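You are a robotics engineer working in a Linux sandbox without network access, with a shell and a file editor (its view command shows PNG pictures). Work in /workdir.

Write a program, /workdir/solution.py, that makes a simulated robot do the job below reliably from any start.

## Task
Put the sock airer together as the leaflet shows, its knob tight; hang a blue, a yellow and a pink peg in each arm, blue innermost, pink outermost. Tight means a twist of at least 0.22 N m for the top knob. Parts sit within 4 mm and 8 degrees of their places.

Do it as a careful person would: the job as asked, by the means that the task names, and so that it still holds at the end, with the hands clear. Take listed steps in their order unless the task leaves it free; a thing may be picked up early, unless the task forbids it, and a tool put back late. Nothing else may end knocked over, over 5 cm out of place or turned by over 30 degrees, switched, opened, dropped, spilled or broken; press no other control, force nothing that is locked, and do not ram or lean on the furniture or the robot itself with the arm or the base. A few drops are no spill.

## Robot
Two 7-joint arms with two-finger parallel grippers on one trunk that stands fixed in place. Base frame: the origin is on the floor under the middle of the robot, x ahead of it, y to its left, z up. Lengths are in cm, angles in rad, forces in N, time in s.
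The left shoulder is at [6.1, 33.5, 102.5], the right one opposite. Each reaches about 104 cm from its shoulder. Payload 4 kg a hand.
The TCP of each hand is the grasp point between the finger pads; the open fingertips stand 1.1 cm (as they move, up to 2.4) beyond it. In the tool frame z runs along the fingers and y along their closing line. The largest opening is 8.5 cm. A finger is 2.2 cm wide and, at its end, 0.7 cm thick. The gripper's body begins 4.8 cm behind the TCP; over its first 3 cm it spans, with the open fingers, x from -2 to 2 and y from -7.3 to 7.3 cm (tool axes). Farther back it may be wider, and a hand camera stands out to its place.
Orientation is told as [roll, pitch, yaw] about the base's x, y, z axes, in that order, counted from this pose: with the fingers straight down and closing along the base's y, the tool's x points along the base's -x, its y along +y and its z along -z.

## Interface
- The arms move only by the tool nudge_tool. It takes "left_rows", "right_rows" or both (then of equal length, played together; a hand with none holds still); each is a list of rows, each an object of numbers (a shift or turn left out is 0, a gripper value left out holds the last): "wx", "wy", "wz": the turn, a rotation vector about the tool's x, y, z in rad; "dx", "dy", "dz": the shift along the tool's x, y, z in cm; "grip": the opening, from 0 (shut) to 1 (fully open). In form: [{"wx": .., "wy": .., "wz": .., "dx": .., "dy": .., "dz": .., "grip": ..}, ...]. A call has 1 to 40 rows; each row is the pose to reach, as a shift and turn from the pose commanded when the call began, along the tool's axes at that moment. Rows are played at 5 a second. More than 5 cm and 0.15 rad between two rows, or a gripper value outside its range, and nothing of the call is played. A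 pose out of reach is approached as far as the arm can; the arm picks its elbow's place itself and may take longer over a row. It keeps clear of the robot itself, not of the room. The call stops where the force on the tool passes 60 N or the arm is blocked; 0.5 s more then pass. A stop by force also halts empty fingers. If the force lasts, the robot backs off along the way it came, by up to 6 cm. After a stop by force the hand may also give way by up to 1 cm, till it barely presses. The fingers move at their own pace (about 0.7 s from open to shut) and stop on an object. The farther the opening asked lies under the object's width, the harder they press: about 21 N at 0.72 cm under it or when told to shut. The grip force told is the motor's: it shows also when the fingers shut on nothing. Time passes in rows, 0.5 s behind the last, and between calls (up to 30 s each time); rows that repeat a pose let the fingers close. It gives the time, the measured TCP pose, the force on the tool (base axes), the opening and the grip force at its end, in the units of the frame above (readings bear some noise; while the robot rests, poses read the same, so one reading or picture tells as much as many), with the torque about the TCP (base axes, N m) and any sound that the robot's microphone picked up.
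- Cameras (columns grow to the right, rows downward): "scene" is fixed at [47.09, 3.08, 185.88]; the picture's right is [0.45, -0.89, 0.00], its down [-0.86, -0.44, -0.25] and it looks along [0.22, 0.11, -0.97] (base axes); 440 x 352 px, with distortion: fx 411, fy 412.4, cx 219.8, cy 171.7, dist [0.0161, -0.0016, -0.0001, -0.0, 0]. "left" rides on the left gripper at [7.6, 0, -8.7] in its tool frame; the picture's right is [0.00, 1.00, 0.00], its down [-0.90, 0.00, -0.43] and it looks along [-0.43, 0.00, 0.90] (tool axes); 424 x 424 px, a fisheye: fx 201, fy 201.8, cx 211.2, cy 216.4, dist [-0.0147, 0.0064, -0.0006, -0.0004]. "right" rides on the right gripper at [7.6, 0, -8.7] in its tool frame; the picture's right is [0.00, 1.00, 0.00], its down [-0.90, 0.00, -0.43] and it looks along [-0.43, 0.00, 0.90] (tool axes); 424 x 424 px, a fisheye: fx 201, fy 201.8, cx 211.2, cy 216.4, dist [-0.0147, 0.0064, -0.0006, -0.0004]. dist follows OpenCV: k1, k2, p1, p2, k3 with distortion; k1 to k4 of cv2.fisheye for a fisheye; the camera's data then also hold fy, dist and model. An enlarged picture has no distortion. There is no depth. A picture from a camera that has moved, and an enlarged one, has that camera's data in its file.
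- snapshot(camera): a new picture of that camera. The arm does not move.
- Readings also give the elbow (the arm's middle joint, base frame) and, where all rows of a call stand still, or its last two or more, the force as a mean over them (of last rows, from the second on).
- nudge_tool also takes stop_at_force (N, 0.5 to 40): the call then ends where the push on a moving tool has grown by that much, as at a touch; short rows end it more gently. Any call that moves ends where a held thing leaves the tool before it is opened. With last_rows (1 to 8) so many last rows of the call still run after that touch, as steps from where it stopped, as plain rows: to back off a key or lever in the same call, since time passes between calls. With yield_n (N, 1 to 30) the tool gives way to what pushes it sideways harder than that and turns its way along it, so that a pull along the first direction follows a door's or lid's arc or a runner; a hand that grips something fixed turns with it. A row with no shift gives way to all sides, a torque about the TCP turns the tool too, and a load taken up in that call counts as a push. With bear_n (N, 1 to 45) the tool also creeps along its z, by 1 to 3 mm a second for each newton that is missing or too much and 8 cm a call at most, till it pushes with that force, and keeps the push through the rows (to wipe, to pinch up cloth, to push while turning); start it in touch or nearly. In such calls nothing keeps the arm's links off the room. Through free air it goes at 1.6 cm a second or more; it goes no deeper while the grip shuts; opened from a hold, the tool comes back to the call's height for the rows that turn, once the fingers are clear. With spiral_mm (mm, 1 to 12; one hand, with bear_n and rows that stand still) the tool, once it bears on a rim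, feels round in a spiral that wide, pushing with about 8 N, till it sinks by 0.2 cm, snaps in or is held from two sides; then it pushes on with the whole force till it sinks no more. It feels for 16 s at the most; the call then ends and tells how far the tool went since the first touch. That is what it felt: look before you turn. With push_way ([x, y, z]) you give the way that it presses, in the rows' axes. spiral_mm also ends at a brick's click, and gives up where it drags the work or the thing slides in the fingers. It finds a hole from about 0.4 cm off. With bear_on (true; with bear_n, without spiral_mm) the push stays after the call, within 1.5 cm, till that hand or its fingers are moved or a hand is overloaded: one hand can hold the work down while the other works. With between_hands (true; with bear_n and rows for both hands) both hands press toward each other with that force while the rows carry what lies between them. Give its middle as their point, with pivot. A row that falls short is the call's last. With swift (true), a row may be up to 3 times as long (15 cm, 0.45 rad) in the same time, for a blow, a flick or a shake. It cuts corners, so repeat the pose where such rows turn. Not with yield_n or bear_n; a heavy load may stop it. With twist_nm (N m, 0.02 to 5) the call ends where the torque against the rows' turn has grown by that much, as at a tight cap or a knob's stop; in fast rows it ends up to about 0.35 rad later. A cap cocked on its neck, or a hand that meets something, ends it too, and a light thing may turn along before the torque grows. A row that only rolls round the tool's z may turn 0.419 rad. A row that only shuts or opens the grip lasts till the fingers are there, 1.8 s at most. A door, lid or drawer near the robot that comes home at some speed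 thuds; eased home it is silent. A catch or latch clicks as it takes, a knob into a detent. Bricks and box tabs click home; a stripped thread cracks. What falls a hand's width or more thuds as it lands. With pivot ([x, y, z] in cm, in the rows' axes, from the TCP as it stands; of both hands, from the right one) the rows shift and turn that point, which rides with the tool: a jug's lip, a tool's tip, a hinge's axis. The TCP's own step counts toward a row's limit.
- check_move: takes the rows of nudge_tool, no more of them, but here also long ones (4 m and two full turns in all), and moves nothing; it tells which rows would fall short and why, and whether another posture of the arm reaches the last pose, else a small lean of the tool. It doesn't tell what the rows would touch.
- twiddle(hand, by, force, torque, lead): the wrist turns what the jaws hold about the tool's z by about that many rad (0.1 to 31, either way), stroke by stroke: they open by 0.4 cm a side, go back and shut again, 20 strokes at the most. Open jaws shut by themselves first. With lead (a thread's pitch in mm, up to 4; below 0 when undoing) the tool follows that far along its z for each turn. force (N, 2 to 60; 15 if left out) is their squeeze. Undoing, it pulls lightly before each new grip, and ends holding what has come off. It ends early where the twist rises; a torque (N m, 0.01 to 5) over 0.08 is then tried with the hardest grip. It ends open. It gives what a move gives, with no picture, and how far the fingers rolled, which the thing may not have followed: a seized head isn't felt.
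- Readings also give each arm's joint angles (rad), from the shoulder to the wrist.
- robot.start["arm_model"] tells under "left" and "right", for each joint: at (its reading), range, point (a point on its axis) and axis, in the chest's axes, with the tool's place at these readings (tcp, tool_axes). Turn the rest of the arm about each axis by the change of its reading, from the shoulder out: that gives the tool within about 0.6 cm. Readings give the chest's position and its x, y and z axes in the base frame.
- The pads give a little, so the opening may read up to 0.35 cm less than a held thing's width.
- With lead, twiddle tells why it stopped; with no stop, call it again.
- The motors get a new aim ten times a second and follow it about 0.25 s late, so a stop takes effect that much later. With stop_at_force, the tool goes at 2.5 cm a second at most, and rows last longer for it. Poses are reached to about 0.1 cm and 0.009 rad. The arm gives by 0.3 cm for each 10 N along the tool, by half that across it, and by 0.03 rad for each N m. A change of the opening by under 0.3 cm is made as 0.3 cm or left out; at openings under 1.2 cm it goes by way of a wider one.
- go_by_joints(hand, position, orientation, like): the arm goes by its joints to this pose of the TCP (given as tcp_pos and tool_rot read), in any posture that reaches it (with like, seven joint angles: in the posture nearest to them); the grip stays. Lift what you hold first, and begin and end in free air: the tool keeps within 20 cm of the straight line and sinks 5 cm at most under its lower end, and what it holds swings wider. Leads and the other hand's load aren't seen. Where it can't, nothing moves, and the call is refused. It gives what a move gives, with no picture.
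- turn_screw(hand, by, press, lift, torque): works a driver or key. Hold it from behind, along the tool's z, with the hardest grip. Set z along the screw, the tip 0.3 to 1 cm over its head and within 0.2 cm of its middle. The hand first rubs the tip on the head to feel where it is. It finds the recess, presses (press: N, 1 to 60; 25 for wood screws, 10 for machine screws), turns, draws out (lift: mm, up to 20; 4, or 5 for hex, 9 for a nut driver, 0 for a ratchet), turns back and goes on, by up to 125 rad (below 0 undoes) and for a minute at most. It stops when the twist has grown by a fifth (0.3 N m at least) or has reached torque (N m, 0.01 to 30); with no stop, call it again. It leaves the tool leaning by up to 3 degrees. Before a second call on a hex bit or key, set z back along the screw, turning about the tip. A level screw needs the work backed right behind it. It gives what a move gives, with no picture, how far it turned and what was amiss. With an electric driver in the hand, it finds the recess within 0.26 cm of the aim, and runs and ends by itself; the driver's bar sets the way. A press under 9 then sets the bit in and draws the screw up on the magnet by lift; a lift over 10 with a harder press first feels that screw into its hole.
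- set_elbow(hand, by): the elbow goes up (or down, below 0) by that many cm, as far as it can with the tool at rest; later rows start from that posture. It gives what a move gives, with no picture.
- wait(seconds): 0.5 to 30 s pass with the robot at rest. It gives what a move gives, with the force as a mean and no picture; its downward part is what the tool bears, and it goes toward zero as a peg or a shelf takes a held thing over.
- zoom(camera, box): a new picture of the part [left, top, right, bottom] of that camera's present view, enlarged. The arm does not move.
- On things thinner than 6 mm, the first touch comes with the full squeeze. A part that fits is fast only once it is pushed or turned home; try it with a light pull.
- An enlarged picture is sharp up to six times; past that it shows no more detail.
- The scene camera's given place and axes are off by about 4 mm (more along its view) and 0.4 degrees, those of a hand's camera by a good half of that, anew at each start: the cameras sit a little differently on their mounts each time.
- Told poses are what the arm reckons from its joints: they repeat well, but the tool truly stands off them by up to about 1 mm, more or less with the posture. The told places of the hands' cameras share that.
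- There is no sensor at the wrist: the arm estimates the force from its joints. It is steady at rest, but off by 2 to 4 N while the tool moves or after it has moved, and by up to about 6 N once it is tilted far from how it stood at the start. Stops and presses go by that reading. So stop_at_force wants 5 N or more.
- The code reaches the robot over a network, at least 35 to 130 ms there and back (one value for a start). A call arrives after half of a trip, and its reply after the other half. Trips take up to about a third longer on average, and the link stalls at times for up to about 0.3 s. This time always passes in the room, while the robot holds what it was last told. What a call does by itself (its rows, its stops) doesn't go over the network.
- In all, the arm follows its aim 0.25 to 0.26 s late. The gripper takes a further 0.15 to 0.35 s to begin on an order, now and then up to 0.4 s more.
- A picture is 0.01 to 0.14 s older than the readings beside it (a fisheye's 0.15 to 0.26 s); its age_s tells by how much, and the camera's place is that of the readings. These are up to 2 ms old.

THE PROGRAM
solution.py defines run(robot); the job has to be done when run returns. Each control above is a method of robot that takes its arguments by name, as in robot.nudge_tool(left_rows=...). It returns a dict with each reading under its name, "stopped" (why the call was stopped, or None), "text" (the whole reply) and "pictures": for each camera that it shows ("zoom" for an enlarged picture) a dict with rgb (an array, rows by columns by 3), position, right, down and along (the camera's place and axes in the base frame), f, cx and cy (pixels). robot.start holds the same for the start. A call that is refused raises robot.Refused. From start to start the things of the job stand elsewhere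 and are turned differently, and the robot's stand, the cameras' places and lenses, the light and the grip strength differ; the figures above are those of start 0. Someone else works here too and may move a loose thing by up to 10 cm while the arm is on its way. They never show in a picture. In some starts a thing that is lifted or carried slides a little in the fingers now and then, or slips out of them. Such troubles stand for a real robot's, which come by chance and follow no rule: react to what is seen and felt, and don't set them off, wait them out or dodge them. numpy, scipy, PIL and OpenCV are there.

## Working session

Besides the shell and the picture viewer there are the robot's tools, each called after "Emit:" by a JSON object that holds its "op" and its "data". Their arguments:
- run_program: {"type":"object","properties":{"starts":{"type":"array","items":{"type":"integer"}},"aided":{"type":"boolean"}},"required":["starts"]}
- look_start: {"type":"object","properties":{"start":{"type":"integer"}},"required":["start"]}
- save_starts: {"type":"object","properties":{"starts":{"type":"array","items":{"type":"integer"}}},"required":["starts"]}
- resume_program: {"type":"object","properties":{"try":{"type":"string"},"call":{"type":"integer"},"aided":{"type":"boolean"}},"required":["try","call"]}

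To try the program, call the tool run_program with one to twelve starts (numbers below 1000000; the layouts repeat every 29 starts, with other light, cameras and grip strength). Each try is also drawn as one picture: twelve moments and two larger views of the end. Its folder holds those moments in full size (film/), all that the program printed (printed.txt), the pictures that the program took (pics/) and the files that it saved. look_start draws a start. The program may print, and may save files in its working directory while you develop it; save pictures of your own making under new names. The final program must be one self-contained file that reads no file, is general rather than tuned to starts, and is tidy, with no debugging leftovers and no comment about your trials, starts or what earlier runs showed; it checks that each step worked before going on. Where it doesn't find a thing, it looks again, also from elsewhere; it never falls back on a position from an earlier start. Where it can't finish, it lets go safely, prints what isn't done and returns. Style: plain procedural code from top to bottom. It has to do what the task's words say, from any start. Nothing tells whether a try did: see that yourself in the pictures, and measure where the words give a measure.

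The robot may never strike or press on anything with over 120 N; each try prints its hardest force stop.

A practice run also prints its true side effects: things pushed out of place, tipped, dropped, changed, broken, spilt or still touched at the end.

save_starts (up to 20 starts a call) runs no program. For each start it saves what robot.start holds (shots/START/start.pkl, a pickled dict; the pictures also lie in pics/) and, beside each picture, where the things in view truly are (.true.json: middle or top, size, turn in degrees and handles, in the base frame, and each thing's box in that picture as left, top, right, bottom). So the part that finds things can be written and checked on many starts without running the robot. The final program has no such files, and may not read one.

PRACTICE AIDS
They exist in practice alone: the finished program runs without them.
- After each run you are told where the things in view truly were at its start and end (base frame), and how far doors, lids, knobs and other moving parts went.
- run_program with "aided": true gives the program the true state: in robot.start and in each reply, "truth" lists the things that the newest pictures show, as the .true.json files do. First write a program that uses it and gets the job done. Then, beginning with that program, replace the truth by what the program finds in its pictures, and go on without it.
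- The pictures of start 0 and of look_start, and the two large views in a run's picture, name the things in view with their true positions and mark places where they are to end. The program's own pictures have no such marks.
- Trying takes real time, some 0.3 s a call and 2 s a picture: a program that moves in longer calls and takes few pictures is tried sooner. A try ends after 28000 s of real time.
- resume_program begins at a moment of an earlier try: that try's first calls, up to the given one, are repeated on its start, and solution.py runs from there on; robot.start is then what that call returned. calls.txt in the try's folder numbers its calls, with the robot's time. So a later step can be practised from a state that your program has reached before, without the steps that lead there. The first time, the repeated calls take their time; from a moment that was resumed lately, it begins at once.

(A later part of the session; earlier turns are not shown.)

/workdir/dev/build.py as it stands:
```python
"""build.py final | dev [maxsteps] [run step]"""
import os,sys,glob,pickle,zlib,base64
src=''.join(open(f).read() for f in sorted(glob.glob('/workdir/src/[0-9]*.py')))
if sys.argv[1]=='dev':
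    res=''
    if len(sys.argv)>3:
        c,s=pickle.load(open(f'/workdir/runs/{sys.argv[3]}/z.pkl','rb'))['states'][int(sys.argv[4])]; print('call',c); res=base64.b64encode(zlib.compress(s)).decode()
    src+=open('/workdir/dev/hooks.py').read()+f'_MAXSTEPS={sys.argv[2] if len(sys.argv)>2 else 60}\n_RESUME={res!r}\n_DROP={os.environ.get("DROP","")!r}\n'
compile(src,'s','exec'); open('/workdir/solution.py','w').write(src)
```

```bash
cd /workdir; cat src/40_survey.py
```

```text
# ---------------------------------------------------------------- finding the things

# The ways in which each kind of thing can lie, as turns from upright.
RESTS = {"board": [0 * X], "foot": [0 * X], "post": [angle * DEG * X for angle in (90, 80, 100, 0)],
         "hub": [0 * X, 90 * DEG * X], "arm": [k * 45 * DEG * X for k in range(8)], "knob": [0 * X, 90 * DEG * X],
         "peg": [90 * DEG * X, 90 * DEG * Y, 0 * X]}
FLAT = (10, 10, 0.01, 0.001, 0.001, 0.5)
TUMBLED = (10, 10, 1.0, 0.3, 0.3, 0.5)
UNROLLED = (1, 1, 1, 0.002, 0.2, 0.2)
STANDING = (1, 1, 0.03, 0.01, 0.01, 0.05)
LEANING = (1, 1, 0.2, 0.15, 0.15, 0.1)
SEEN, CLEARLY_SEEN = 0.38, 0.55
TABLE_TOP = boxes((-100, 200, -200, 200, TABLE - 50, TABLE))


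def things(*statuses, kind=None):
    return [thing for thing in state["things"] if thing["status"] in statuses and kind in (None, thing["kind"])]


def add_thing(kind, colour, where=np.eye(4), status="missing"):
    name = f"{colour} peg" if kind == "peg" else kind
    state["things"].append({"number": len(state["things"]), "name": name, "kind": kind, "colour": colour,
                            "pose": where, "status": status, "standing": kind in ("peg", "post"),
                            "host": None, "misses": 0})


def layers_for(thing, view):
    """The view tinted for a thing and its pegs; the post, and whatever is held, take on the colours round them."""
    if thing["kind"] == "peg":
        return tinted(view, thing["colour"], 0.08 if thing["status"] == "held" else 0.02)
    if thing["kind"] == "post" or thing["status"] == "held":
        return tinted(view, "any")
    pegs = [layers_for(peg, view) for peg in things("fitted", kind="peg") if peg["host"] is thing]
    return np.max([tinted(view, thing["colour"], {"knob": 0.2, "arm": 0.08}.get(thing["kind"], 0.02))] + pegs, 0)


def solids_of(group, key="solids"):
    return np.concatenate([NO_BOXES] + [placed(thing["pose"], SHAPES[thing["kind"]][key]) for thing in group])


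def limbs(hand):
    """Boxes round one of the robot's arms and its gripper."""
    joints = [SHOULDER[hand], reading(hand, "elbow"), SHOULDER[hand] + wrist_of(hand, tool(hand))]
    links = [placed(pose(a, turn(turn_onto(Z, unit(b - a)))), boxes((-5, 5, -5, 5, -5, length(b - a) + 5)))
             for a, b in zip(joints, joints[1:])]
    return np.concatenate(links + [placed(tool(hand), hand_solids(reading(hand, "opening")))])


def present_but(*subjects):
    return [thing for thing in things("loose", "fitted", "held") if thing not in subjects]


def screened(view, *subjects):
    """The view, knowing of all that may hide the subjects in it."""
    robot = [placed(tool(hand), finger_screens(reading(hand, "opening"))) if hand == view["camera"] else limbs(hand)
             for hand in HANDS]
    view["blockers"] = np.concatenate([TABLE_TOP, solids_of(present_but(*subjects), "core")] + robot)
    return view


def blank_view(eye, blockers):
    """A view without a picture, wide enough for anything, to tell what an eye would see."""
    return {"pose": eye, "f": 1.0, "centre": np.full(2, 50.0), "rgb": np.zeros((100, 100)), "blockers": blockers}


def in_sight(thing, view):
    """The share of a thing's edges that nothing hides in the view."""
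    shown, total = (len(visible_edges(SHAPES[thing["kind"]], thing["pose"], one)[0])
                    for one in (screened(view, thing), blank_view(view["pose"], NO_BOXES)))
    return shown / max(total, 1)


def lowest(kind, where):
    return corners(placed(where, SHAPES[kind]["solids"]))[..., 2].min()


def laid(kind, where, view, ground):
    """The pose, shifted along the line of sight until the thing's lowest point is at that height."""
    sight = apply(where, SHAPES[kind]["middle"]) - view["pose"][:3, 3]
    return shifted(where, sight * (ground - lowest(kind, where)) / sight[2])


def supported(kind, where, view):
    """The poses near this one, along the line of sight, in which the thing lies on top of something."""
    solids, tops = SHAPES[kind]["solids"], corners(view["blockers"])[..., 2].max(1).round(2)
    poses = {top: laid(kind, where, view, top + 0.04) for top in set(tops) if abs(top - lowest(kind, where)) < 4}
    return [one for top, one in poses.items()
            if clearance(placed(one, solids), view["blockers"][tops == top]) < 0.1
            and clearance(placed(one, solids), view["blockers"][tops < top + 2]) > -0.6] or [where]


def levelled(kind, where):
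    """The pose, turned about the thing's middle until it lies on a face; an arm is only rolled, a peg's tip sinks."""
    up = unit(where[2, :3] * (kind != "arm", 1, 1))
    face = np.sign(up) * (np.arange(3) == np.abs(up).argmax())
    middle = pose(SHAPES[kind]["middle"])
    return where @ middle @ pose(rotation=turn(turn_onto(face + 0.065 * Z * (kind == "peg"), up))) @ inverse(middle)


def turned_right(match, view, layers):
    """Of the four ways in which an arm's bar fills one place, that which the view and its supports bear out."""
    halves = [np.r_[boxes((-6.8, 0, -1.1, 1.1, -0.4, 0.4)), SHAPES["arm"]["solids"][1:]],
              boxes((-1.2, 6.8, -1.1, 1.1, -0.4, 0.4))]
    doubt = 0.01 * apart(view["pose"], match.pose)[0]

    def merit(way):
        offs = [abs(clearance(placed(way.pose, half), view["blockers"])) for half in halves]
        return way.evidence - sum(max(off - doubt, 0) / doubt for off in offs)

    flips = [pose(rotation=turn(np.pi * axis)) for axis in (0 * X, X, Y, Z)]
    return max((rated(SHAPES["arm"], match.pose @ flip, view, layers) for flip in flips), key=merit)


def grounded(kind, match, view):
    """The match, shifted a little along the line of sight until the thing rests on what is under it."""
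    sight = match.pose[:3, 3] - view["pose"][:3, 3]
    poses = [shifted(match.pose, share * sight) for share in np.linspace(0.016, -0.016, 25)]
    free = gaps(placed(poses, SHAPES[kind]["solids"]), view["blockers"], 1).reshape(25, -1).min(1) > 0.02
    return match if free[0] or not free.any() else match._replace(pose=poses[free.argmax()])


def locate_resting(kind, guesses, view, layers, span):
    """Like locate, for a part that lies flat unless the view clearly tells otherwise."""
    model = SHAPES[kind]
    free = locate(model, guesses, view, layers, span, TUMBLED)
    if kind == "arm":
        free = turned_right(free, view, layers)
        flat = grounded(kind, locate(model, [levelled(kind, free.pose)], view, layers, 0.2, UNROLLED, free.pose), view)
    else:
        flat = locate(model, supported(kind, levelled(kind, free.pose), view), view, layers, 0.3, FLAT)
    sunk = lowest(kind, free.pose) < TABLE - 0.15 - 0.01 * apart(view["pose"], free.pose)[0]
    return flat if sunk or flat.evidence > 0.94 * free.evidence - 0.4 else grounded(kind, free, view)


def locate_lying(kind, guesses, view, layers, span):
    """Like locate, for any loose thing. A board's two ribs look alike, and so do a knob's sides but for its hole."""
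    if kind == "board":
        rough = locate(SHAPES[kind], guesses, view, layers, span, FLAT).pose
        guesses, span = [rough @ pose(x * X) for x in (0, -7.1, 7.1)], 1.5
    if kind in ("board", "foot"):
        return locate(SHAPES[kind], guesses, view, layers, span, FLAT)
    match = locate_resting(kind, guesses, view, layers, span)
    if kind != "knob" or abs(match.pose[2, 2]) < 0.7:
        return match
    flipped = locate_resting(kind, [match.pose @ pose(2.2 * Z, turn(np.pi * X))], view, layers, 1.0)
    inverted, upright = sorted([match, flipped], key=lambda one: one.pose[2, 2])
    hole, face = (sample(view["rgb"], project(view, apply(inverted.pose, circle(radius, 0, 12)))[None]).mean(-1)
                  for radius in (0.25, 0.95))
    return inverted if hole.mean() < 0.8 * face.min() else upright


def lying_near(kind, point, view, layers, span):
    """The best match for a thing that shows near a point and lies in any way, be it on top of the airer."""
    model, arms = SHAPES[kind], solids_of(things("fitted", kind="arm"))
    grounds = [TABLE if kind in ("board", "foot") else BOARD]
    if clearance(placed(laid(kind, pose(point - model["middle"]), view, ARMS_TOP), model["solids"]), arms) < 3:
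        grounds.append(ARMS_TOP)
    yaws = np.linspace(0, 2 * np.pi, int(7 * model["radius"]), endpoint=False)
    matches = []
    for ground, rests in itertools.product(grounds, [RESTS[kind]] if kind == "arm" else zip(RESTS[kind])):
        rotations = [turn(Z * yaw) @ turn(rest) for rest in rests for yaw in yaws]
        guesses = [laid(kind, pose(point - one @ model["middle"], one), view, ground) for one in rotations]
        matches.append(locate_lying(kind, guesses, view, layers, span))
    return max(matches, key=lambda match: match.evidence)


def find_again(thing, view, thorough=False):
    """Measures a loose thing near its last place; tells whether it is there."""
    kind, layers, view = thing["kind"], layers_for(thing, view), screened(view, thing)
    middle = apply(thing["pose"], SHAPES[kind]["middle"])
    if thing["standing"]:
        match = locate(SHAPES[kind], [thing["pose"]], view, layers, 1.5, STANDING)
        if match.share < CLEARLY_SEEN and view["camera"] != "scene":
            leaning = locate(SHAPES[kind], [thing["pose"]], view, layers, 1.5, LEANING)
            match = leaning if leaning.share > match.share + 0.12 else match
    else:
        turns = {"arm": RESTS["arm"], "peg": [0 * Z, 90 * DEG * Z]}.get(kind, [0 * Z])
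        match = locate_lying(kind, [thing["pose"] @ pose(rotation=turn(one)) for one in turns], view, layers, 1.5)
        if thorough and kind not in ("board", "foot") and (kind != "arm" or match.share < 0.6):
            other = lying_near(kind, middle, view, layers, 2.5)
            match = other if other.evidence > 1.1 * match.evidence + 0.5 else match
    moved = length(apply(match.pose, SHAPES[kind]["middle"]) - middle) > 0.7
    found = match.share > (CLEARLY_SEEN if moved else SEEN)
    if found:
        thing["pose"] = match.pose
    return found


def blot(view, layers, solids):
    """Takes the colour out of the view where the solids are."""
    mask = np.ones(layers.shape[:2], np.uint8)
    for outline in project(view, corners(solids)):
        cv2.fillConvexPoly(mask, cv2.convexHull(np.clip(outline, -9999, 9999).astype(np.int32)), 0)
    layers[..., 3] *= mask


def patches(layers):
    return cv2.morphologyEx((layers[..., 3] > 0.5).astype(np.uint8), cv2.MORPH_OPEN, np.ones((5, 5), np.uint8))


def clutter(view, colour, leeway):
    """Where the view shows what had that colour from the start, without being one of the parts."""
    first = state["first view"]
    layers = tinted(first, colour, leeway)
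    blot(first, layers, grown(solids_of(thing for thing in first["things"] if thing["colour"] == colour), 2.0))
    square = rectangle(5, 5, TABLE, *view["point"][:2])
    warp = cv2.getPerspectiveTransform(*(project(one, square).astype(np.float32) for one in (first, view)))
    return cv2.warpPerspective(cv2.dilate(patches(layers), np.ones((13, 13), np.uint8)), warp, view["rgb"].shape[1::-1])


def blobs(view, mask, kind):
    """Where on the table patches of colour lie that could be a thing of that kind."""
    eye = view["pose"]
    area = {"board": 600, "foot": 170, "hub": 24, "arm": 18, "knob": 12, "peg": 5, "post": 20}[kind]
    found = []
    for contour in cv2.findContours(mask, cv2.RETR_LIST, cv2.CHAIN_APPROX_SIMPLE)[0]:
        centre, sides, _ = cv2.minAreaRect(contour)
        ray = eye[:3, :3] @ np.r_[(centre - view["centre"]) / view["f"], 1]
        point = eye[:3, 3] + ray * (BOARD + 1 - eye[2, 3]) / min(ray[2], -0.05)
        scale = pixel_scale(view, point)
        if 0.3 < cv2.contourArea(contour) / scale ** 2 / area < 12 and (kind == "board" or on_table(point)):
            found.append((point, np.clip(abs(max(sides) / scale / 2 - SHAPES[kind]["radius"]) + 1.5, 2, 12)))
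    return found


def on_table(point):
    """Whether a point lies near the boards, and short of the leaflet with its pictures of the parts."""
    places = [apply(inverse(board["pose"]), point) for board in things("loose", kind="board")]
    near = any(abs(x) < 36 and -12 < y < 42 for x, y, _ in places)
    return near and not hidden(point[None], point + Z, state["leaflet"])[0]


def seek(group, view, leeway):
    """Looks all over the view for missing things that are alike."""
    kind, colour = group[0]["kind"], group[0]["colour"]
    layers = tinted(view, colour, leeway)
    blot(view, layers, grown(solids_of(t for t in things("loose", "fitted") if t["colour"] == colour), 0.35))
    fresh = 1 - clutter(view, colour, leeway) if "first view" in state else 1
    for thing in group:
        best = Match(0, SEEN, None)
        for point, span in blobs(view, fresh * patches(layers), kind):
            best = max(best, lying_near(kind, point, screened(view), layers, span), key=lambda match: match.share)
            if best.share > 0.62:
                break
        if best.pose is None:
            return
        thing.update(pose=best.pose, status="loose", standing=False)
        blot(view, layers, grown(solids_of([thing]), 0.35))


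def seek_standing(group, view):
    """Looks for pegs in the racks, or for the post in its stand."""
    kind, layers = group[0]["kind"], layers_for(group[0], view)
    places = [board["pose"] @ place for board in things("loose", kind="board") for place in HOLDERS[kind]]
    matches = [locate(SHAPES[kind], [place], screened(view), layers, 0.7, STANDING) for place in places
               if all(apart(place, thing["pose"])[0] > 2 for thing in things("loose", kind=kind))]
    for thing, match in zip(sorted(group, key=lambda one: not one["standing"]), sorted(matches, key=lambda one: -one.share)):
        if match.share > (SEEN if thing["standing"] else CLEARLY_SEEN):
            thing.update(pose=match.pose, status="loose", standing=True)


def relocate(thing, where):
    """Notes a new pose of a thing; what is fitted on it goes along."""
    for guest in things("fitted"):
        if guest["host"] is thing:
            relocate(guest, where @ inverse(thing["pose"]) @ guest["pose"])
    thing["pose"] = where


def lose(thing):
    """Notes that a thing is gone, with all that was fitted on it."""
    for guest in things("fitted"):
        if guest["host"] is thing:
            lose(guest)
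    for seat in state["seats"]:
        if seat["part"] is thing:
            seat.update(part=None, done=False)
    thing.update(status="missing", host=None, pose=np.eye(4), standing=False, misses=0)


def find_airer(view):
    """Measures what is built so far as one body, wherever it may have been pushed."""
    built = things("fitted")
    foot = built[0]["pose"]
    model = joined([(SHAPES[thing["kind"]], inverse(foot) @ thing["pose"]) for thing in built])
    layers = np.maximum(tinted(view, "white"), tinted(view, "mint"))
    for span, yaws in ((1.5, [0]), (12, np.arange(-45, 45, 4) * DEG)):
        match = locate(model, [foot @ spin(yaw) for yaw in yaws], screened(view, *built), layers, span, FLAT)
        if match.share > SEEN:
            relocate(built[0], match.pose)
            return


def missing(name):
    return [thing for thing in things("missing") if thing["name"] == name]


def survey(view, leeway=0.0):
    """Measures anew the things that the view shows well, and seeks the missing ones in it."""
    if things("fitted") and in_sight(things("fitted")[0], view) > 0.3:
        find_airer(view)
    for thing in things("loose"):
        shown = in_sight(thing, view)
        if shown > 0.4 and not find_again(thing, view, True) and shown > 0.6:
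            thing["status"] = "missing"
    for name in dict.fromkeys(thing["name"] for thing in things("missing")):
        if missing(name)[0]["kind"] in HOLDERS:
            seek_standing(missing(name), view)
        if missing(name):
            seek(missing(name), view, leeway)


def find_leaflet(view):
    """Boxes round the leaflet, which leans back from where the bare wood behind the boards ends."""
    depths, wood, parts = np.arange(34, 52, 0.5), tinted(view, "brown", 0.14), grown(solids_of(things("loose")), 0.5)
    spans = []
    for x in range(-45, 45, 9):
        strip = apply(bench_frame(), [(x + aside, y, TABLE - BOARD) for y in depths for aside in range(-2, 12)])
        bare = (sample(wood, project(view, strip)[None])[0, :, 3] > 0.5) | hidden(strip, view["pose"][:3, 3], parts)
        front = depths[bare.reshape(len(depths), -1).mean(1) < 0.85].min(initial=depths[-1]) - 1
        spans += [(x, x + 9, front, 70, -1, 10), (x, x + 9, front + 3.5, 70, -1, 45)]
    return placed(bench_frame(), boxes(*spans))


def balance(view, values, hue):
    """Sets the camera's colours so that the bulk of those pixel values get that hue."""
    green, blue = np.median(chroma(values), 0)[:2] - hue
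    gains = np.exp([green, 0, green - blue]).astype(np.float32)
    state["gains"][view["camera"]] *= gains
    view["rgb"] *= gains
    view.pop("chroma", None)


def balance_by_boards(view):
    """Unlike the table, the boards keep their hue in glaring light."""
    grid = [(x, y, 0) for x in range(-11, 12) for y in range(1, 26)]
    pixels = project(view, np.concatenate([apply(board["pose"], grid) for board in things("loose", kind="board")]))
    hue = (-0.275, -0.65) if view["camera"] == "scene" else (-0.265, -0.595)
    balance(view, sample(view["rgb"], pixels[in_picture(view, pixels)][None])[0], hue)


def side_by_side(first, second):
    """Whether two matches can be the boards."""
    offset = inverse(first.pose) @ second.pose
    seen = min(first.share, second.share) > SEEN
    return seen and abs(offset[0, 3]) > 35 and abs(offset[1, 3]) < 20 and offset[0, 0] > np.cos(30 * DEG)


def find_boards(view):
    """Finds the boards; for a first guess at the colours, they have the warmest hue in the view's middle."""
    middle = slice(int(0.3 * len(view["rgb"])), int(0.7 * len(view["rgb"])), 4)
    values = view["rgb"][middle, middle].reshape(-1, 3)
    balance(view, values[chroma(values)[:, 1].argsort()[:len(values) // 6]], (-0.28, -0.67))
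    matches = []
    for leeway in (0, -0.04, 0.04, -0.08, 0.08, 0.12):
        layers = tinted(view, "brown", leeway)
        matches += [lying_near("board", point, screened(view), layers, span)
                    for point, span in blobs(view, patches(layers), "board")]
        pairs = [pair for pair in itertools.combinations(matches, 2) if side_by_side(*pair)]
        if pairs:
            best = max(pairs, key=lambda pair: pair[0].evidence + pair[1].evidence)
            for board, match in zip(missing("board"), best):
                board.update(pose=match.pose, status="loose")
            return
    raise Setback("the boards with the parts are not to be seen")


def align(view, model, where, span, slack, depths=(0,)):
    """Corrects the camera's place by how far a model whose pose is known seems to be off."""
    eye = camera_pose(view["camera"])
    guesses = [shifted(where, depth * eye[:3, 2]) for depth in depths]
    match = locate(model, guesses, view, tinted(view, "any"), span, slack, eye)
    if match.share > SEEN:
        state["correction"][view["camera"]] @= inverse(eye) @ where @ inverse(match.pose) @ eye
        view["pose"] = where @ inverse(match.pose) @ view["pose"]
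    return match.share


def list_things():
    state["things"] = []
    for kind, colour, count in (("board", "brown", 2), ("foot", "white", 1), ("post", "white", 1),
                                ("hub", "white", 1), *(("peg", colour, 4) for colour in SLOTS),
                                ("arm", "mint", 4), ("knob", "dark", 1)):
        for _ in range(count):
            add_thing(kind, colour)
```

```bash
cd /workdir; cat src/50_plan.py
```

```text
# ---------------------------------------------------------------- choosing grasps

FINGER_ROOM = 0.9
HOVER = pose((0, 0, -6))
CAMERA = np.array([7.6, 0, -8.7, 1])
HANDOVER_COST, PUT_DOWN_COST = 4.0, 25.0
# How many like positions a part has in its seat, and how far above the seat it first meets its host.
SYMMETRY = {"foot": 1, "post": 4, "hub": 4, "arm": 1, "knob": 12, "peg": 2}
ENTRY = {"foot": 0.0, "post": 3.0, "hub": 4.4, "arm": 2.0, "knob": 1.4, "peg": 4.6}


def fan(site, closing, inward, width, depths, most_lean, cost=0.0, room=FINGER_ROOM):
    """Grasps that lean about the closing line; the fingers pass the site by depth in the inward direction."""
    grasps = []
    for lean, depth, side in itertools.product(np.arange(-most_lean, most_lean + 1, 15) * DEG, depths, (1, -1)):
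        along = turn(lean * closing) @ inward
        tip = site + inward * (depth - 0.45 - 0.65 * abs(np.sin(lean))) + 0.45 * along
        rotation = np.c_[side * np.cross(closing, along), side * closing, along]
        grasps.append((pose(tip - fingertip(width) * along, rotation), width, width + room, cost))
    return grasps


def skewed(site, closing, inward, width, depth, most_lean, skews):
    """Fans that are rolled or yawed off the faces by pairs of angles; the part turns to fit as the fingers shut."""
    fans = []
    for (roll, yaw), side in itertools.product(skews, (1, -1)):
        skew = turn(side * roll * np.cross(closing, inward)) @ turn(side * yaw * inward)
        fans.append(fan(site, skew @ closing, skew @ inward, width, [depth], most_lean,
                        1.5 + 4 * (roll + abs(yaw)), 1.1 + roll + 2 * abs(yaw)))
    return fans


def grasp_list(kind):
    sideways = [(X, Y), (X, -Y), (Y, X), (Y, -X)]
    if kind == "foot":
        fans = [fan(3.7 * Z, closing, -Z, 3.2, [1.2], 45) for closing in (X, Y)]
    elif kind == "post":
        fans = [fan(12.5 * Z, closing, -Z, 1.6, [1.3], 30) for closing in (X, Y)]
        fans += [fan(z * Z, *way, 1.6, [0.65, 1.3], 60) for way in sideways for z in (3, 7.5, 11.5)]
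        for way, z in itertools.product(sideways, (2, 11.5)):
            fans += skewed(z * Z, *way, 1.6, 0.4, 45, [(0.3, 0), (0, 0.3), (0, 0.6), (0.3, 0.6), (0.3, -0.6)])
    elif kind == "hub":
        fans = [fan(aside * np.cross(closing, Z), closing, inward, 5.6, [0.2, 0.8], 60, abs(aside))
                for closing in (X, Y) for inward in (Z, -Z) for aside in (-1.6, 0, 1.6)]
        fans += [fan(0 * Z, *way, 5.6, [-0.8], 30, 1.0) for way in sideways]
        for closing, inward in itertools.product((X, Y), (Z, -Z)):
            fans += skewed(0 * Z, closing, inward, 5.6, 0.3, 60, [(0.15, 0), (0, 0.3), (0.15, 0.4), (0.15, -0.4)])
    elif kind == "knob":
        fans = [fan(0.8 * Z, turn(Z * angle * DEG) @ X, inward, 4.05, [0.55], 75)
                for angle in range(15, 180, 30) for inward in (Z, -Z)]
        fans += [fan(1.1 * Z, Z, turn(Z * angle * DEG) @ X, 2.2, [0.7], 0, 1.0) for angle in range(0, 360, 15)]
    elif kind == "peg":
        fans = [fan(-0.7 * Z, Y, -Z, 1.4, [0.45], 60), fan(-0.7 * Z, X, -Z, 2.0, [0.15, 0.45], 60, 0.5)]
        for closing, inward in sideways:
            fans.append(fan(-0.6 * Z, closing, inward, closing @ (2.0, 1.4, 0), [0.5], 60, 0.7))
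            shank = closing @ (1.4, 0.9, 0)
            fans.append(fan(-4.4 * Z, closing, inward, shank, [0.35, 0.6], 60, 0.5))
            fans.append(fan(-3 * Z, Z, inward, 6.0, [0.35], 60, 2.0, 1.2))
            fans += skewed(-3 * Z, Z, inward, 6.0, 0.3, 67.5, [(0, 0.2), (0, 0.45)])
            fans += skewed(-5.3 * Z, closing, inward, shank, 0.3, 67.5, [(0.2, 0), (0, 0.25), (0, 0.55)])
            fans += skewed(-2.7 * Z, closing, inward, shank, 0.2, 45, [(0.2, 0), (0.4, 0), (0, 0.35)])
    else:
        fans = [fan(x * X, Y, inward, 2.2, [0.25, 0.6, 1.1], 75)
                for x in (-5.2, -4.4, -3.4, 0, 3.4, 5.6) for inward in (Z, -Z)]
        fans += [fan(x * X, Y, inward, 2.2, [0.2, 0.5], 30, 0.7, 0.5) for x in range(-6, 7) for inward in (Z, -Z)]
        fans += [fan(x * X, Z, inward, 0.8, [-0.2, 0.3, 0.9], 60) for x in (-3.9, 0, 3.4, 6) for inward in (Y, -Y)]
        fans += [fan(TENON * X - 1.5 * Z, *way, 1.0, [0.45], 45, 1.0) for way in sideways + [(X, Z), (Y, Z)]]
        for skew, x, side in itertools.product((-0.6, -0.3, 0.3, 0.6), (-5.8, -4.6, 0, 5.6), (1, -1)):
            _, across, up = turn(X * skew).T
            fans.append(fan(x * X, across, side * up, 2.2, [0.6], 30, 6 * abs(skew), 1.1))
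            fans.append(fan(x * X, up, side * across, 0.8, [0.4], 30, 6 * abs(skew), 1.8))
            fans.append(fan(x * X, turn(Z * skew) @ Y, side * Z, 2.2, [0.25], 45, 8 * abs(skew), 1 + 3 * abs(skew)))
    return sum(fans, [])


def grasp_table(kind, grasps):
    """The grasps as arrays, with the hand's boxes in the part's frame and costs for holding and for seating."""
    poses, widths, openings, costs = map(np.array, zip(*grasps))
    solids = SHAPES[kind]["solids"]
    hands = np.array([placed(where, hand_solids(opening, width)) for where, width, opening, _ in grasps])
    pad = np.array([(x, 0, -z) for x in np.linspace(-0.95, 0.95, 8) for z in np.arange(0.05, 3, 0.1)])
    points = np.array([apply(where, pad + fingertip(width) * Z) for where, width in zip(poses, widths)])
    local = np.einsum("bak,gpbk->gpba", solids[:, 6:].reshape(-1, 3, 3), points[:, :, None] - solids[:, :3])
    contact = 6.6 * (np.abs(local) < solids[:, 3:6]).all(3).any(2).mean(1)
    palm = gaps(hands[:, 8], solids, 1.0)
    holding = np.where(palm > 0.2, costs + (1.1 / (contact + 0.1)) ** 2, np.inf)

    lean = np.arccos(np.clip(-poses[:, 2, 2], -1, 1))
    spot = TENON * X * (kind == "arm")
    lever = length((points[:, 95] - spot)[:, :2])
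    camera = (poses @ CAMERA)[:, :2] - spot[:2]
    # The camera should see the end that goes in; an arm's tenon shows from its own side only.
    blindness = np.clip(1 + camera[:, 0] / 6, 0, 1) * 2 if kind == "arm" else np.clip(1 - length(camera) / 7.5, 0, 1)
    seating = (lean / (55 * DEG)) ** 2 + (lever / 2.5) ** 2 + (1.8 if kind == "peg" else 1.2) * blindness
    # A post that is seen end on doesn't show how it leans.
    seating += 3 * (kind == "post") * (length(camera) < 3)
    by_the_shank = (kind == "peg") & (points[:, 95, 2] < -2)
    return {"poses": poses, "widths": widths, "openings": openings, "hands": hands, "holding": holding,
            "seating": np.where((lean < 80 * DEG) & ~by_the_shank, seating, np.inf)}


def obstacles(*subjects):
    """The table, the leaflet and all things but the subjects, as boxes."""
    known = [thing for thing in things("loose", "fitted", "missing", "fixed") if thing not in subjects]
    return np.concatenate([TABLE_TOP, state["leaflet"], solids_of(known)])


def bench_frame():
    """Midway between the two racks, with x along them and y away from the robot."""
    first, second = (thing["pose"] for thing in state["things"] if thing["kind"] == "board")
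    return blend(first, second, 0.5)


def exposure(poses):
    """How likely a part that slips out of the fingers at these poses is to go over the table's edge."""
    places = apply(inverse(bench_frame()), poses[..., :3, 3])
    return np.clip(1 - (places[..., 1] + 6) / (4 + 0.5 * np.abs(places[..., 2])), 0, 1) ** 2


def crowding(hands, solids):
    """A cost for how near each of several sets of the hand's boxes comes to the solids."""
    margins = np.array([0, 0, 0.1, 0.15] * 2 + [0.5] * 6)
    room = gaps(hands.reshape(-1, 15), solids, 1.3).reshape(-1, len(margins)) - margins
    costs = (0.7 * np.exp(-np.maximum(room, 0) / 0.09) + 0.2 * np.maximum(0.8 - room, 0) + 8 * np.maximum(-room, 0))
    return np.where(room.min(1, initial=1) > -0.45, costs.sum(1), np.inf)


def stance_costs(table, where, solids, base, rise, stretch_cost=0.0):
    """For each hand and grasp, the cost of holding a part there, and of coming and going."""
    poses = where @ table["poses"]
    risen, back = shifted(poses, Z * rise), poses @ pose(-3 * Z)
    costs = np.array([base + strain(hand, poses) + 0.2 * strain(hand, risen) + 0.1 * strain(hand, back)
                      + stretch_cost * (length(wrist_of(hand, risen)) > STRETCH - 0.6) for hand in HANDS])
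    open_ones = np.isfinite(costs).any(0)
    costs[:, open_ones] += crowding(table["hands"][open_ones], placed(inverse(where), solids))
    return costs


def failures(poses):
    """A cost for tool poses near those that have been tried in vain."""
    return 4.0 * sum(np.abs((poses - one) * (2, 2, 2, 1)).max((-1, -2)) < 1 for one in state["tried"])


def picking_costs(part, solids=None):
    table, solids = state["grasps"][part["kind"]], obstacles(part) if solids is None else solids
    poses = part["pose"] @ table["poses"]
    lean = np.arccos(np.clip(-poses[:, 2, 2], -1, 1))
    base = table["holding"] + failures(poses) + (lean / (70 * DEG)) ** 2
    if not part["standing"]:
        base += 3 * hidden((poses @ CAMERA)[:, :3], apply(part["pose"], SHAPES[part["kind"]]["middle"]), solids)
    return stance_costs(table, part["pose"], solids, np.where(lean < 85 * DEG, base, np.inf), 3)


def like_poses(kind, where):
    return [where @ spin(2 * np.pi * k / SYMMETRY[kind]) for k in range(SYMMETRY[kind])]


def seating_costs(part, where, table):
    """For each like position in the seat, each hand and each grasp, the cost of putting the part in.

    Grasps come out a little off, so those that are yet to be made should leave the arm some reach to spare.
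    """
    room, stretch_cost = (1.5, 6.0) if len(table["poses"]) > 1 else (0.6, 0.0)
    return np.array([stance_costs(table, one, obstacles(part), table["seating"], ENTRY[part["kind"]] + room, stretch_cost)
                     for one in like_poses(part["kind"], where)])


def meeting_poses(kind):
    """Poses over the table in which a part might pass from hand to hand."""
    spots = apply(bench_frame(), [(x, 12, 0) for x in range(-36, 37, 12)])
    spots = sorted(spots, key=lambda spot: max(length(spot - SHOULDER[hand]) for hand in HANDS))[:3]
    turns = Rotation.random(250, random_state=0).as_matrix()
    return np.array([pose(spot + Z * height - rotation @ SHAPES[kind]["middle"], rotation)
                     for spot in spots for height in (20, 30) for rotation in turns])


def meeting_strain(hand, meetings, grasp):
    """The strain of holding the part at each meeting, with the wrist on its own side and well up."""
    poses = meetings @ grasp
    wrists = wrist_of(hand, poses) + SHOULDER[hand]
    aside = SIDE[hand] * np.cross(unit(meetings[:, :3, 3] * (1, 1, 0)), wrists)[:, 2]
    cost = strain(hand, poses) + 0.2 * strain(hand, poses @ HOVER) + 0.3 * (1 + poses[:, 2, 2]) ** 2
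    return np.where((aside > 8) & (wrists[:, 2] > 88), cost + failures(poses) + 0.01 * (poses[:, 2, 3] - 90), np.inf)


def best_handover(part, giver, table, before, after):
    """The cheapest way to pass a part on: its cost, the giver's and taker's grasps, and the meeting pose.

    before holds the costs so far for the giver's grasps in table, after those to come for the taker's.
    """
    taking, meetings, solids = state["grasps"][part["kind"]], meeting_poses(part["kind"]), obstacles(part)
    after = after + taking["holding"] + HANDOVER_COST
    takers = np.argsort(after)[:min(np.isfinite(after).sum(), 120)]
    strains = np.array([meeting_strain(OTHER[giver], meetings, grasp) for grasp in taking["poses"][takers]])
    best = np.inf, None, None, None
    for given in np.argsort(before):
        if before[given] + after.min() + 0.5 >= best[0]:
            break
        costs = before[given] + after[takers] + crowding(taking["hands"][takers], grown(table["hands"][given], 0.6))
        fitting = np.nonzero(costs < best[0])[0]
        costs = costs[fitting, None] + strains[fitting] + meeting_strain(giver, meetings, table["poses"][given])
        for row, meeting in zip(*np.unravel_index(np.argsort(costs, None)[:200], costs.shape)):
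            if costs[row, meeting] >= best[0]:
                break
            taken = takers[fitting[row]]
            if clearance(placed(meetings[meeting], np.r_[table["hands"][given], taking["hands"][taken]]), solids) > 3:
                best = costs[row, meeting], given, taken, meetings[meeting]
    return best


def passing_costs(part, giver, after):
    """For a spread of the giver's grasps, the rough cost of passing the part on and having it seated."""
    table = state["grasps"][part["kind"]]
    takers = np.argsort(after + table["holding"])[:25]
    costs = np.full(len(table["poses"]), np.inf)
    firm = np.nonzero(table["holding"] < 1.5)[0]
    for given in np.random.default_rng(0).permutation(firm)[:250]:
        nearness = crowding(table["hands"][takers], grown(table["hands"][given], 0.8))
        costs[given] = HANDOVER_COST + 1.5 + np.min((after + table["holding"])[takers] + nearness)
    return costs


def best_way(part, where, table, before):
    """How to get a part into its seat from grasps with these costs so far.

    It goes straight into one of its like positions, or to a meeting with the other hand, or else is put down first.
    """
    totals = before + seating_costs(part, where, table)
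    position, side, grasp = np.unravel_index(totals.argmin(), totals.shape)
    best = {"cost": totals.min(), "hand": HANDS[side], "grasp": grasp, "position": position, "meeting": None}
    if part["kind"] == "foot" or best["cost"] <= before.min() + HANDOVER_COST + 1.5:
        return best
    if best["cost"] > before.min() + PUT_DOWN_COST:
        side, grasp = np.unravel_index(before.argmin(), before.shape)
        best.update(cost=before.min() + PUT_DOWN_COST, hand=HANDS[side], grasp=grasp, position=None)
    after = seating_costs(part, where, state["grasps"][part["kind"]]).min(0)
    for passes, (side, hand) in itertools.product((1, 2), enumerate(HANDS)):
        if before[side].min() + passes * (HANDOVER_COST + 1) + after[(side + passes) % 2].min() < best["cost"]:
            onward = after[1 - side] if passes == 1 else passing_costs(part, OTHER[hand], after[side])
            cost, grasp, taken, meeting = best_handover(part, hand, table, before[side], onward)
            if cost < best["cost"]:
                best.update(cost=cost, hand=hand, grasp=grasp, position=None, meeting=meeting, taken=taken)
    return best


def cheapest_pairing(costs):
    """The least sum of costs[..., part, seat] that gives each part a seat, and the seats in that order."""
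    parts, seats = costs.shape[-2:]
    orders = np.array(list(itertools.permutations(range(seats), parts)))
    sums = costs[..., np.arange(parts), orders].sum(-1)
    return sums.min(-1), orders[sums.argmin(-1)]


def pair_costs(picking, seating):
    """The cost for each part and seat; where no one grasp serves both, that of a handover."""
    straight = (picking[:, None] + seating[..., None, :, :, :]).min((-1, -2))
    passed = picking.min((1, 2))[:, None] + seating.min((-1, -2))[..., None, :] + HANDOVER_COST + 2
    return np.minimum(np.minimum(straight, passed), 99)


def next_pair(parts, seats):
    """Shares like parts out among their seats, and gives the pair that gains least by waiting."""
    kind, homes = parts[0]["kind"], [seat_pose(seat) for seat in seats]
    seating = np.array([seating_costs(parts[0], home, state["grasps"][kind]).min(0) for home in homes])
    in_the_end = np.r_[obstacles(*parts), placed(homes, SHAPES[kind]["solids"])]
    now, later = (pair_costs(np.array([picking_costs(part, solids) for part in parts]), seating)
                  for solids in (None, in_the_end))
    order = cheapest_pairing(now)[1]
    first = (now - 0.8 * later)[np.arange(len(parts)), order].argmin()
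    return parts[first], seats[order[first]]


def building_site(foot):
    """A free place for the foot, well on the table, from which the hands reach the knob and all slots best."""
    table, solids = state["grasps"]["peg"], obstacles(foot)[1:]
    picking = np.array([picking_costs(peg) for peg in things("loose", "missing") if peg["colour"] == "pink"])
    upright = np.nonzero(np.isfinite(table["seating"]) & (table["widths"] == 1.4) & (table["holding"] < 0.7))[0]
    slots = np.array([like_poses("peg", spin(k * np.pi / 2) @ pose((13.2, 0, 20.1))) for k in range(4)])
    on_arms = np.array([[spin(k * np.pi / 2) @ facing((2.8, 0, 23), np.pi, lean * DEG) for lean in (-30, 0, 30)]
                        for k in range(4)])
    sites = [(-0.5, foot["pose"])]
    for x, y in itertools.product(range(-8, 9, 2), range(3, 16, 2)):
        spot = bench_frame() @ pose((x, y, TABLE - BOARD))
        path = steps(foot["pose"], pose(spot[:3, 3], foot["pose"][:3, :3]), 2)
        room = clearance(placed(path, SHAPES["foot"]["solids"]), solids)
        if room > 0.7:
            sites += [(0.5 / room, spot @ spin(yaw * DEG)) for yaw in range(0, 90, 15)]

    def cost(site):
        extra, where = site
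        aside = apply(inverse(bench_frame()), where[:3, 3])[0]
        poses = shifted((where @ slots)[:, :, None] @ table["poses"][upright], 6 * Z)
        seating = np.stack([strain(hand, poses).min(1) + table["seating"][upright] for hand in HANDS], 1)
        top = where[:3, 3] + 25 * Z
        turning = min(strain(hand, facing(top, heading_of(hand, top))) for hand in HANDS)
        pegging = cheapest_pairing(pair_costs(picking[..., upright], seating))[0]
        arming = np.min([strain(hand, where @ on_arms) for hand in HANDS], (0, 2), initial=6).sum()
        return extra + min(turning, 50) + 0.4 * pegging + 0.25 * arming + (aside / 6) ** 2 + 7 * exposure(poses).mean()

    return min(sites, key=cost)[1]


def seat_pose(seat):
    return seat["host"]["part"]["pose"] @ seat["offset"]


def list_seats():
    """The leaflet's steps: each seat names the part that it takes, and lies at an offset on an earlier one."""
    def seat(name, host, offset):
        height = host["height"] + offset[2, 3] if host else TABLE
        return {"name": name, "host": host, "offset": offset, "height": height, "part": None, "done": False}

    foot = seat("foot", None, None)
    post = seat("post", foot, pose(2.2 * Z))
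    hub = seat("hub", post, pose(14.6 * Z))
    arms = [seat("arm", hub, spin(k * np.pi / 2) @ pose((8, 0, 1.5))) for k in range(4)]
    pegs = [seat(f"{colour} peg", arm, pose((x, 0, 1.8))) for colour, x in SLOTS.items() for arm in arms]
    return [foot, post, hub, *arms, seat("knob", hub, pose(1.9 * Z)), *pegs]
```

```bash
cd /workdir; cat src/60_move.py
```

```text
# ---------------------------------------------------------------- moving about

HEIGHTS = (0, 82, 88, 94, 100, 106, 112)


def body_of(hand):
    """A gripper and its load as boxes in the tool's frame."""
    load = state["load"][hand]
    carried = placed(load["hold"], SHAPES[load["part"]["kind"]]["solids"]) if load else NO_BOXES
    return np.r_[hand_solids(reading(hand, "opening")), carried]


def cheapest_path(hand, paths, onward=0):
    """Of several paths, that which is short, easy on the arm, clear of everything and safe for a load, and its cost.

    onward tells for how many poses the tool will go on as high and as near the table's edge as it ends.
    """
    other = OTHER[hand]
    body, solids = body_of(hand), np.r_[obstacles(), limbs(other)[:2], placed(tool(other), body_of(other))]

    def costs(path):
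        room = gaps(placed(path, body), solids, 2.5).reshape(len(path), -1).min(1)
        risk = 0.3 * exposure(path) + 0.001 * (path[:, 2, 3] - TABLE) if state["load"][hand] else 0
        return 0.02 + 0.1 * (2.5 - room) ** 3 + 10 * (room < 0) + 0.02 * np.minimum(strain(hand, path), 100) + risk

    path, each = min(((path, costs(np.array(path))) for path in paths),
                     key=lambda pair: pair[1].sum() + onward * pair[1][-1])
    return path, each.sum()


def ways_out(hand, start, height, afar):
    """Paths that back off along the tool and rise to a height; a load that goes afar may first go aside, and sink."""
    offsets = [-back * start[:3, 2] for back in (0, 7, 14)]
    if afar:
        asides = (0, 20, -20) if start[2, 3] > height + 3 > TABLE else (0,)
        offsets += [bench_frame()[:3, :3] @ (aside, inward, 1.5) for aside in asides for inward in (5, 9, 14)]
    paths = []
    for offset in offsets:
        bend = drawn_in(hand, shifted(start, offset))
        top = drawn_in(hand, shifted(bend, Z * max(height - bend[2, 3], -30 * (length(offset) > 20))))
        paths.append([start] + steps(start, bend, 1) + steps(bend, top, 1))
    return paths


def route(hand, goal, heights):
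    """The three legs, out, across and in, of the best way to a pose."""
    start, best, least = state["aim"][hand], None, np.inf
    afar = bool(state["load"][hand]) and apart(start, goal)[0] > 15
    for height in heights:
        (up, first), (down, last) = (cheapest_path(hand, ways_out(hand, end, height, afar), 30 * afar)
                                     for end in (start, goal))
        if first + last < least:
            across, middle = cheapest_path(hand, [sweep(hand, up[-1], down[-1], way) for way in (False, True)])
            if first + middle + last < least:
                best, least = (up, across, down[::-1]), first + middle + last
    return best


def travel_by_joints(hand, goal):
    """Rises, swings over and comes down again; tells whether that worked."""
    up, _, down = route(hand, goal, HEIGHTS[-1:])
    follow(hand, thinned(up))
    across = tool(hand)[2, 3] > 100 and swing_over(hand, down[0])
    if not across and tool(hand)[2, 3] > 100 and swing_over(hand, shifted(rest_pose(hand, 45 * DEG), 6 * Z)):
        across = swing_over(hand, down[0])
    return across and follow(hand, down[:1] + thinned(down))


def travel_by_rows(hand, goal):
    up, across, down = route(hand, goal, HEIGHTS)
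    rows = sum((thinned(leg) + leg[-1:] for leg in (up, across, down) if len(leg) > 3 or leg is across), [])
    within_reach = np.isfinite(strain(hand, np.array(across)))
    return within_reach[within_reach[:15].argmax():].all() and follow(hand, rows)


def travel(hand, goal):
    """Takes the tool to a pose; an arm that is contorted, or can't follow the way there, goes by its joints."""
    ways = (travel_by_joints, travel_by_rows) if is_contorted(hand) else (travel_by_rows, travel_by_joints)
    if not any(way(hand, goal) for way in ways):
        raise Setback(f"the {hand} hand did not get where it was sent")
    slide(hand, goal)


def settle(hand, goal):
    """Goes a short way to a pose, and corrects the aim until the readings agree with it."""
    slide(hand, goal, 1.2)
    for _ in range(2):
        distance, angle = apart(goal, tool(hand))
        if distance > 0.03 or angle > 0.004:
            follow(hand, [state["aim"][hand] @ inverse(tool(hand)) @ goal] * 3)


def withdraw(hand, distance, step=1.1):
    """Takes a hand slowly up, or back along the tool, whichever keeps it clearer of the things round it."""
    start = state["aim"][hand]
    ends = [drawn_in(hand, shifted(start, distance * unit(share * Z - (1 - share) * start[:3, 2])))
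            for share in (0, 0.5, 1)]
    glide(hand, cheapest_path(hand, [steps(start, end, step) for end in ends])[0])


def park(hand, outward=85 * DEG):
    if apart(rest_pose(hand, outward), tool(hand))[0] > 2:
        travel(hand, rest_pose(hand, outward))


# ---------------------------------------------------------------- looking closely

ON_MOUNT = (0.3, 0.3, 0.3, 0.005, 0.005, 0.005)
IN_FINGERS = (0.2, 0.04, 0.2, 0.005, 0.1, 0.005)
SLIPPED = (0.8, 0.04, 0.8, 0.01, 0.1, 0.01)
COCKED = (0.8, 0.2, 0.8, 0.15, 0.1, 0.15)
OFFERED = (0.4, 0.3, 0.4, 0.05, 0.1, 0.05)
ROLLED = (0.1, 0.1, 0.1, 0.1, 0.01, 0.003)
BUILT = (0.5, 0.5, 0.06, 0.015, 0.015, 0.08)
IN_SEAT = (0.08, 0.08, 0.5, 0.02, 0.02, 0.08)
HANGING = (0.08, 0.08, 0.5, 0.09, 0.09, 0.08)


def close_up(hand, thing, wider=0.0):
    """A view by the hand's camera that just holds a thing, or is wider by an angle."""
    eye, solids = camera_pose(hand)[:3, 3], solids_of([thing])
    rays = unit(corners(grown(solids, 1.0)).reshape(-1, 3) - eye)
    outermost = rays[(rays @ rays.mean(0)).argmin()]
    centre = unit(outermost + rays[(rays @ outermost).argmin()])
    angle = max(0.9 * np.arccos((rays @ centre).min()), 3.8 / length(corners(solids) - eye).min())
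    return look(hand, eye + centre, np.tan(min(angle + wider, 0.75)))


def overlook(hand, point, leeway=0.0):
    """Surveys the table round a point with a hand's camera."""
    park(OTHER[hand])
    travel(hand, viewpoint(hand, point - 9 * turn(Z * heading_of(hand, point)) @ X))
    grip(hand, FULL_OPENING)
    survey(look(hand, point, 25, 16), leeway)


def align_by_fingers(hand, point):
    """Finds how the hand's camera sits on its mount, from the open fingers; gives the share of them that it saw."""
    park(OTHER[hand])
    grip(hand, FULL_OPENING)
    travel(hand, viewpoint(hand, point))
    balance_by_boards(look(hand, point, 25, 8))
    view = look(hand, apply(tool(hand), -Z), 6.3, 31.7)
    return align(view, SHAPES["fingers"], tool(hand), 1.0, ON_MOUNT, np.arange(-1.2, 1.3, 0.3))


def measure_loose(hand, part):
    if not find_again(part, close_up(hand, part)) and not find_again(part, close_up(hand, part, 0.2), True):
        part["status"] = "missing"
        raise Setback(f"the {part['name']} is not where it was")


def note_hold(part, where):
    holder = holder_of(part)
    part["pose"], state["load"][holder]["hold"] = where, inverse(tool(holder)) @ where


def measure_load(hand, part, may_swing=True):
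    """Finds with a hand's camera how a part sits in the fingers; the more it has slid, the clearer that must be."""
    holder, model, before = holder_of(part), SHAPES[part["kind"]], part["pose"]
    pads = tool(holder) @ pose((fingertip(state["load"][holder]["width"]) - 0.7) * Z)
    view = screened(close_up(hand, part), part)
    slack, layers = IN_FINGERS if hand == holder else OFFERED, layers_for(part, view)
    match = rated(model, fit(model, before, view, before, slack, pads, (6, 4, 2.5, 2)), view, layers)
    moved = locate(model, [before], view, layers, 0.7, slack, pads)
    if moved.share > match.share + 0.035 and moved.evidence > match.evidence + 0.3:
        match = moved
    if may_swing and match.share < CLEARLY_SEEN:
        view = screened(close_up(hand, part, 0.2), part)
        guesses = [turned_about(pads, Y * swing, before) for swing in np.linspace(-1.5, 1.5, 31)]
        slack = COCKED if reading(holder, "opening") > state["load"][holder]["width"] + 0.07 else SLIPPED
        swung = locate(model, guesses, view, tinted(view, part["colour"], 0.06), 2.0, slack, pads)
        old, new = (rated(model, one.pose, view, layers_for(part, view)) for one in (match, swung))
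        if new.share > max(old.share, match.share) + 0.12 and new.evidence > max(old.evidence, match.evidence) + 1.4:
            match = new
    if match.share > SEEN:
        note_hold(part, match.pose)


def measure_roll(hand, arm):
    """The pads may leave an arm rolled as it lay; the opening tells whether, and the tenon, if seen, by how much."""
    load = state["load"][hand]
    across, up = load["hold"][1, 1:3]
    if abs(across) > 0.92 and reading(hand, "opening") < load["width"] + 0.025:
        note_hold(arm, arm["pose"] @ pose(rotation=turn(X * np.arctan(up / across))))
    root = arm["pose"] @ pose(TENON * X)
    if apply(inverse(root), camera_pose(hand)[:3, 3])[0] < -2.5:
        view = screened(look(hand, apply(root, -0.5 * Z), 5.0), arm)
        view.update(rgb=view["rgb"][100:300, 100:300].copy(), centre=view["centre"] - 100)
        guesses = [turned_about(root, X * roll, arm["pose"]) for roll in (0, -0.07, 0.07)]
        match = locate(SHAPES["arm"], guesses, view, tinted(view, "mint", 0.1), 0.2, ROLLED, root)
        if match.share > SEEN and apart(match.pose, arm["pose"])[1] < 0.16:
            note_hold(arm, match.pose)


def not_found(part, surely=False):
    """A fitted part that isn't seen or felt in its place is a setback; the third time in a row it counts as gone."""
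    part["misses"] += 1
    if surely or part["misses"] > 2:
        lose(part)
    raise Setback(f"the {part['name']} is not in its place")


def host_shape(seat):
    """The shape that tells where a seat is, and the things that it is made of."""
    host = seat["host"]
    pieces = [(host["part"], np.eye(4))]
    if host["name"] == "hub":
        pieces.append((host["host"]["part"], inverse(host["offset"])))
    if host["name"] == "arm":
        pieces += [(slot["part"], slot["offset"]) for slot in state["seats"] if slot["host"] is host and slot["done"]]
    return joined([(SHAPES[part["kind"]], offset) for part, offset in pieces]), [part for part, _ in pieces]


def measure_host(hand, seat):
    """Measures the part that has the seat."""
    model, pieces = host_shape(seat)
    host, slender = pieces[0], pieces[0]["kind"] == "post"
    if slender:
        measure_host(hand, seat["host"])
    yaw = np.arctan2(host["pose"][1, 0], host["pose"][0, 0])
    guess = pose([*host["pose"][:2, 3], seat["host"]["height"]], turn(Z * yaw))
    view = screened(close_up(hand, host), *pieces)
    match = locate(model, [guess], view, layers_for(host, view), 0.2 if slender else 1.0, BUILT, guess)
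    if match.share < SEEN:
        not_found(host)
    host["misses"] = 0
    relocate(host, match.pose)


def height_in_seat(hand, part, seat):
    """How far a part that has been let go stands above its place; infinite where it isn't seen there."""
    measure_host(hand, seat["host"] if part["kind"] == "hub" else seat)
    kind, home = part["kind"], seat_pose(seat)
    view = screened(close_up(hand, part), part)
    yaws = np.arange(0, 60, 15) * DEG if kind == "knob" else [0]
    guesses = [home @ pose(rise * Z) @ spin(yaw) for rise in np.arange(0, ENTRY[kind], 0.5) for yaw in yaws]
    slack, about = (HANGING, home @ pose(MOUTH[kind])) if kind == "peg" else (IN_SEAT, home)
    match = locate(SHAPES[kind], guesses, view, layers_for(part, view), 0.4, slack, about)
    return max(apply(inverse(home), match.pose[:3, 3])[2], 0) if match.share > SEEN else np.inf
```

```bash
cd /workdir; python dev/build.py final; python -m pyflakes solution.py 2>&1 | head; tail -5 solution.py; grep -n "open(\|pickle\|np.save\|imwrite" solution.py; wc solution.py; awk 'length>120' solution.py | wc -l
```

```text
python3.13: No module named pyflakes
    if succeeds(get_ready):
        build()
        succeeds(clear_away)
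    left_over = [seat["name"] for seat in undone()]
    print("Not done: " + ", ".join(left_over) if left_over else "The sock airer is complete.")
  2257  14158 109766 solution.py
3
```

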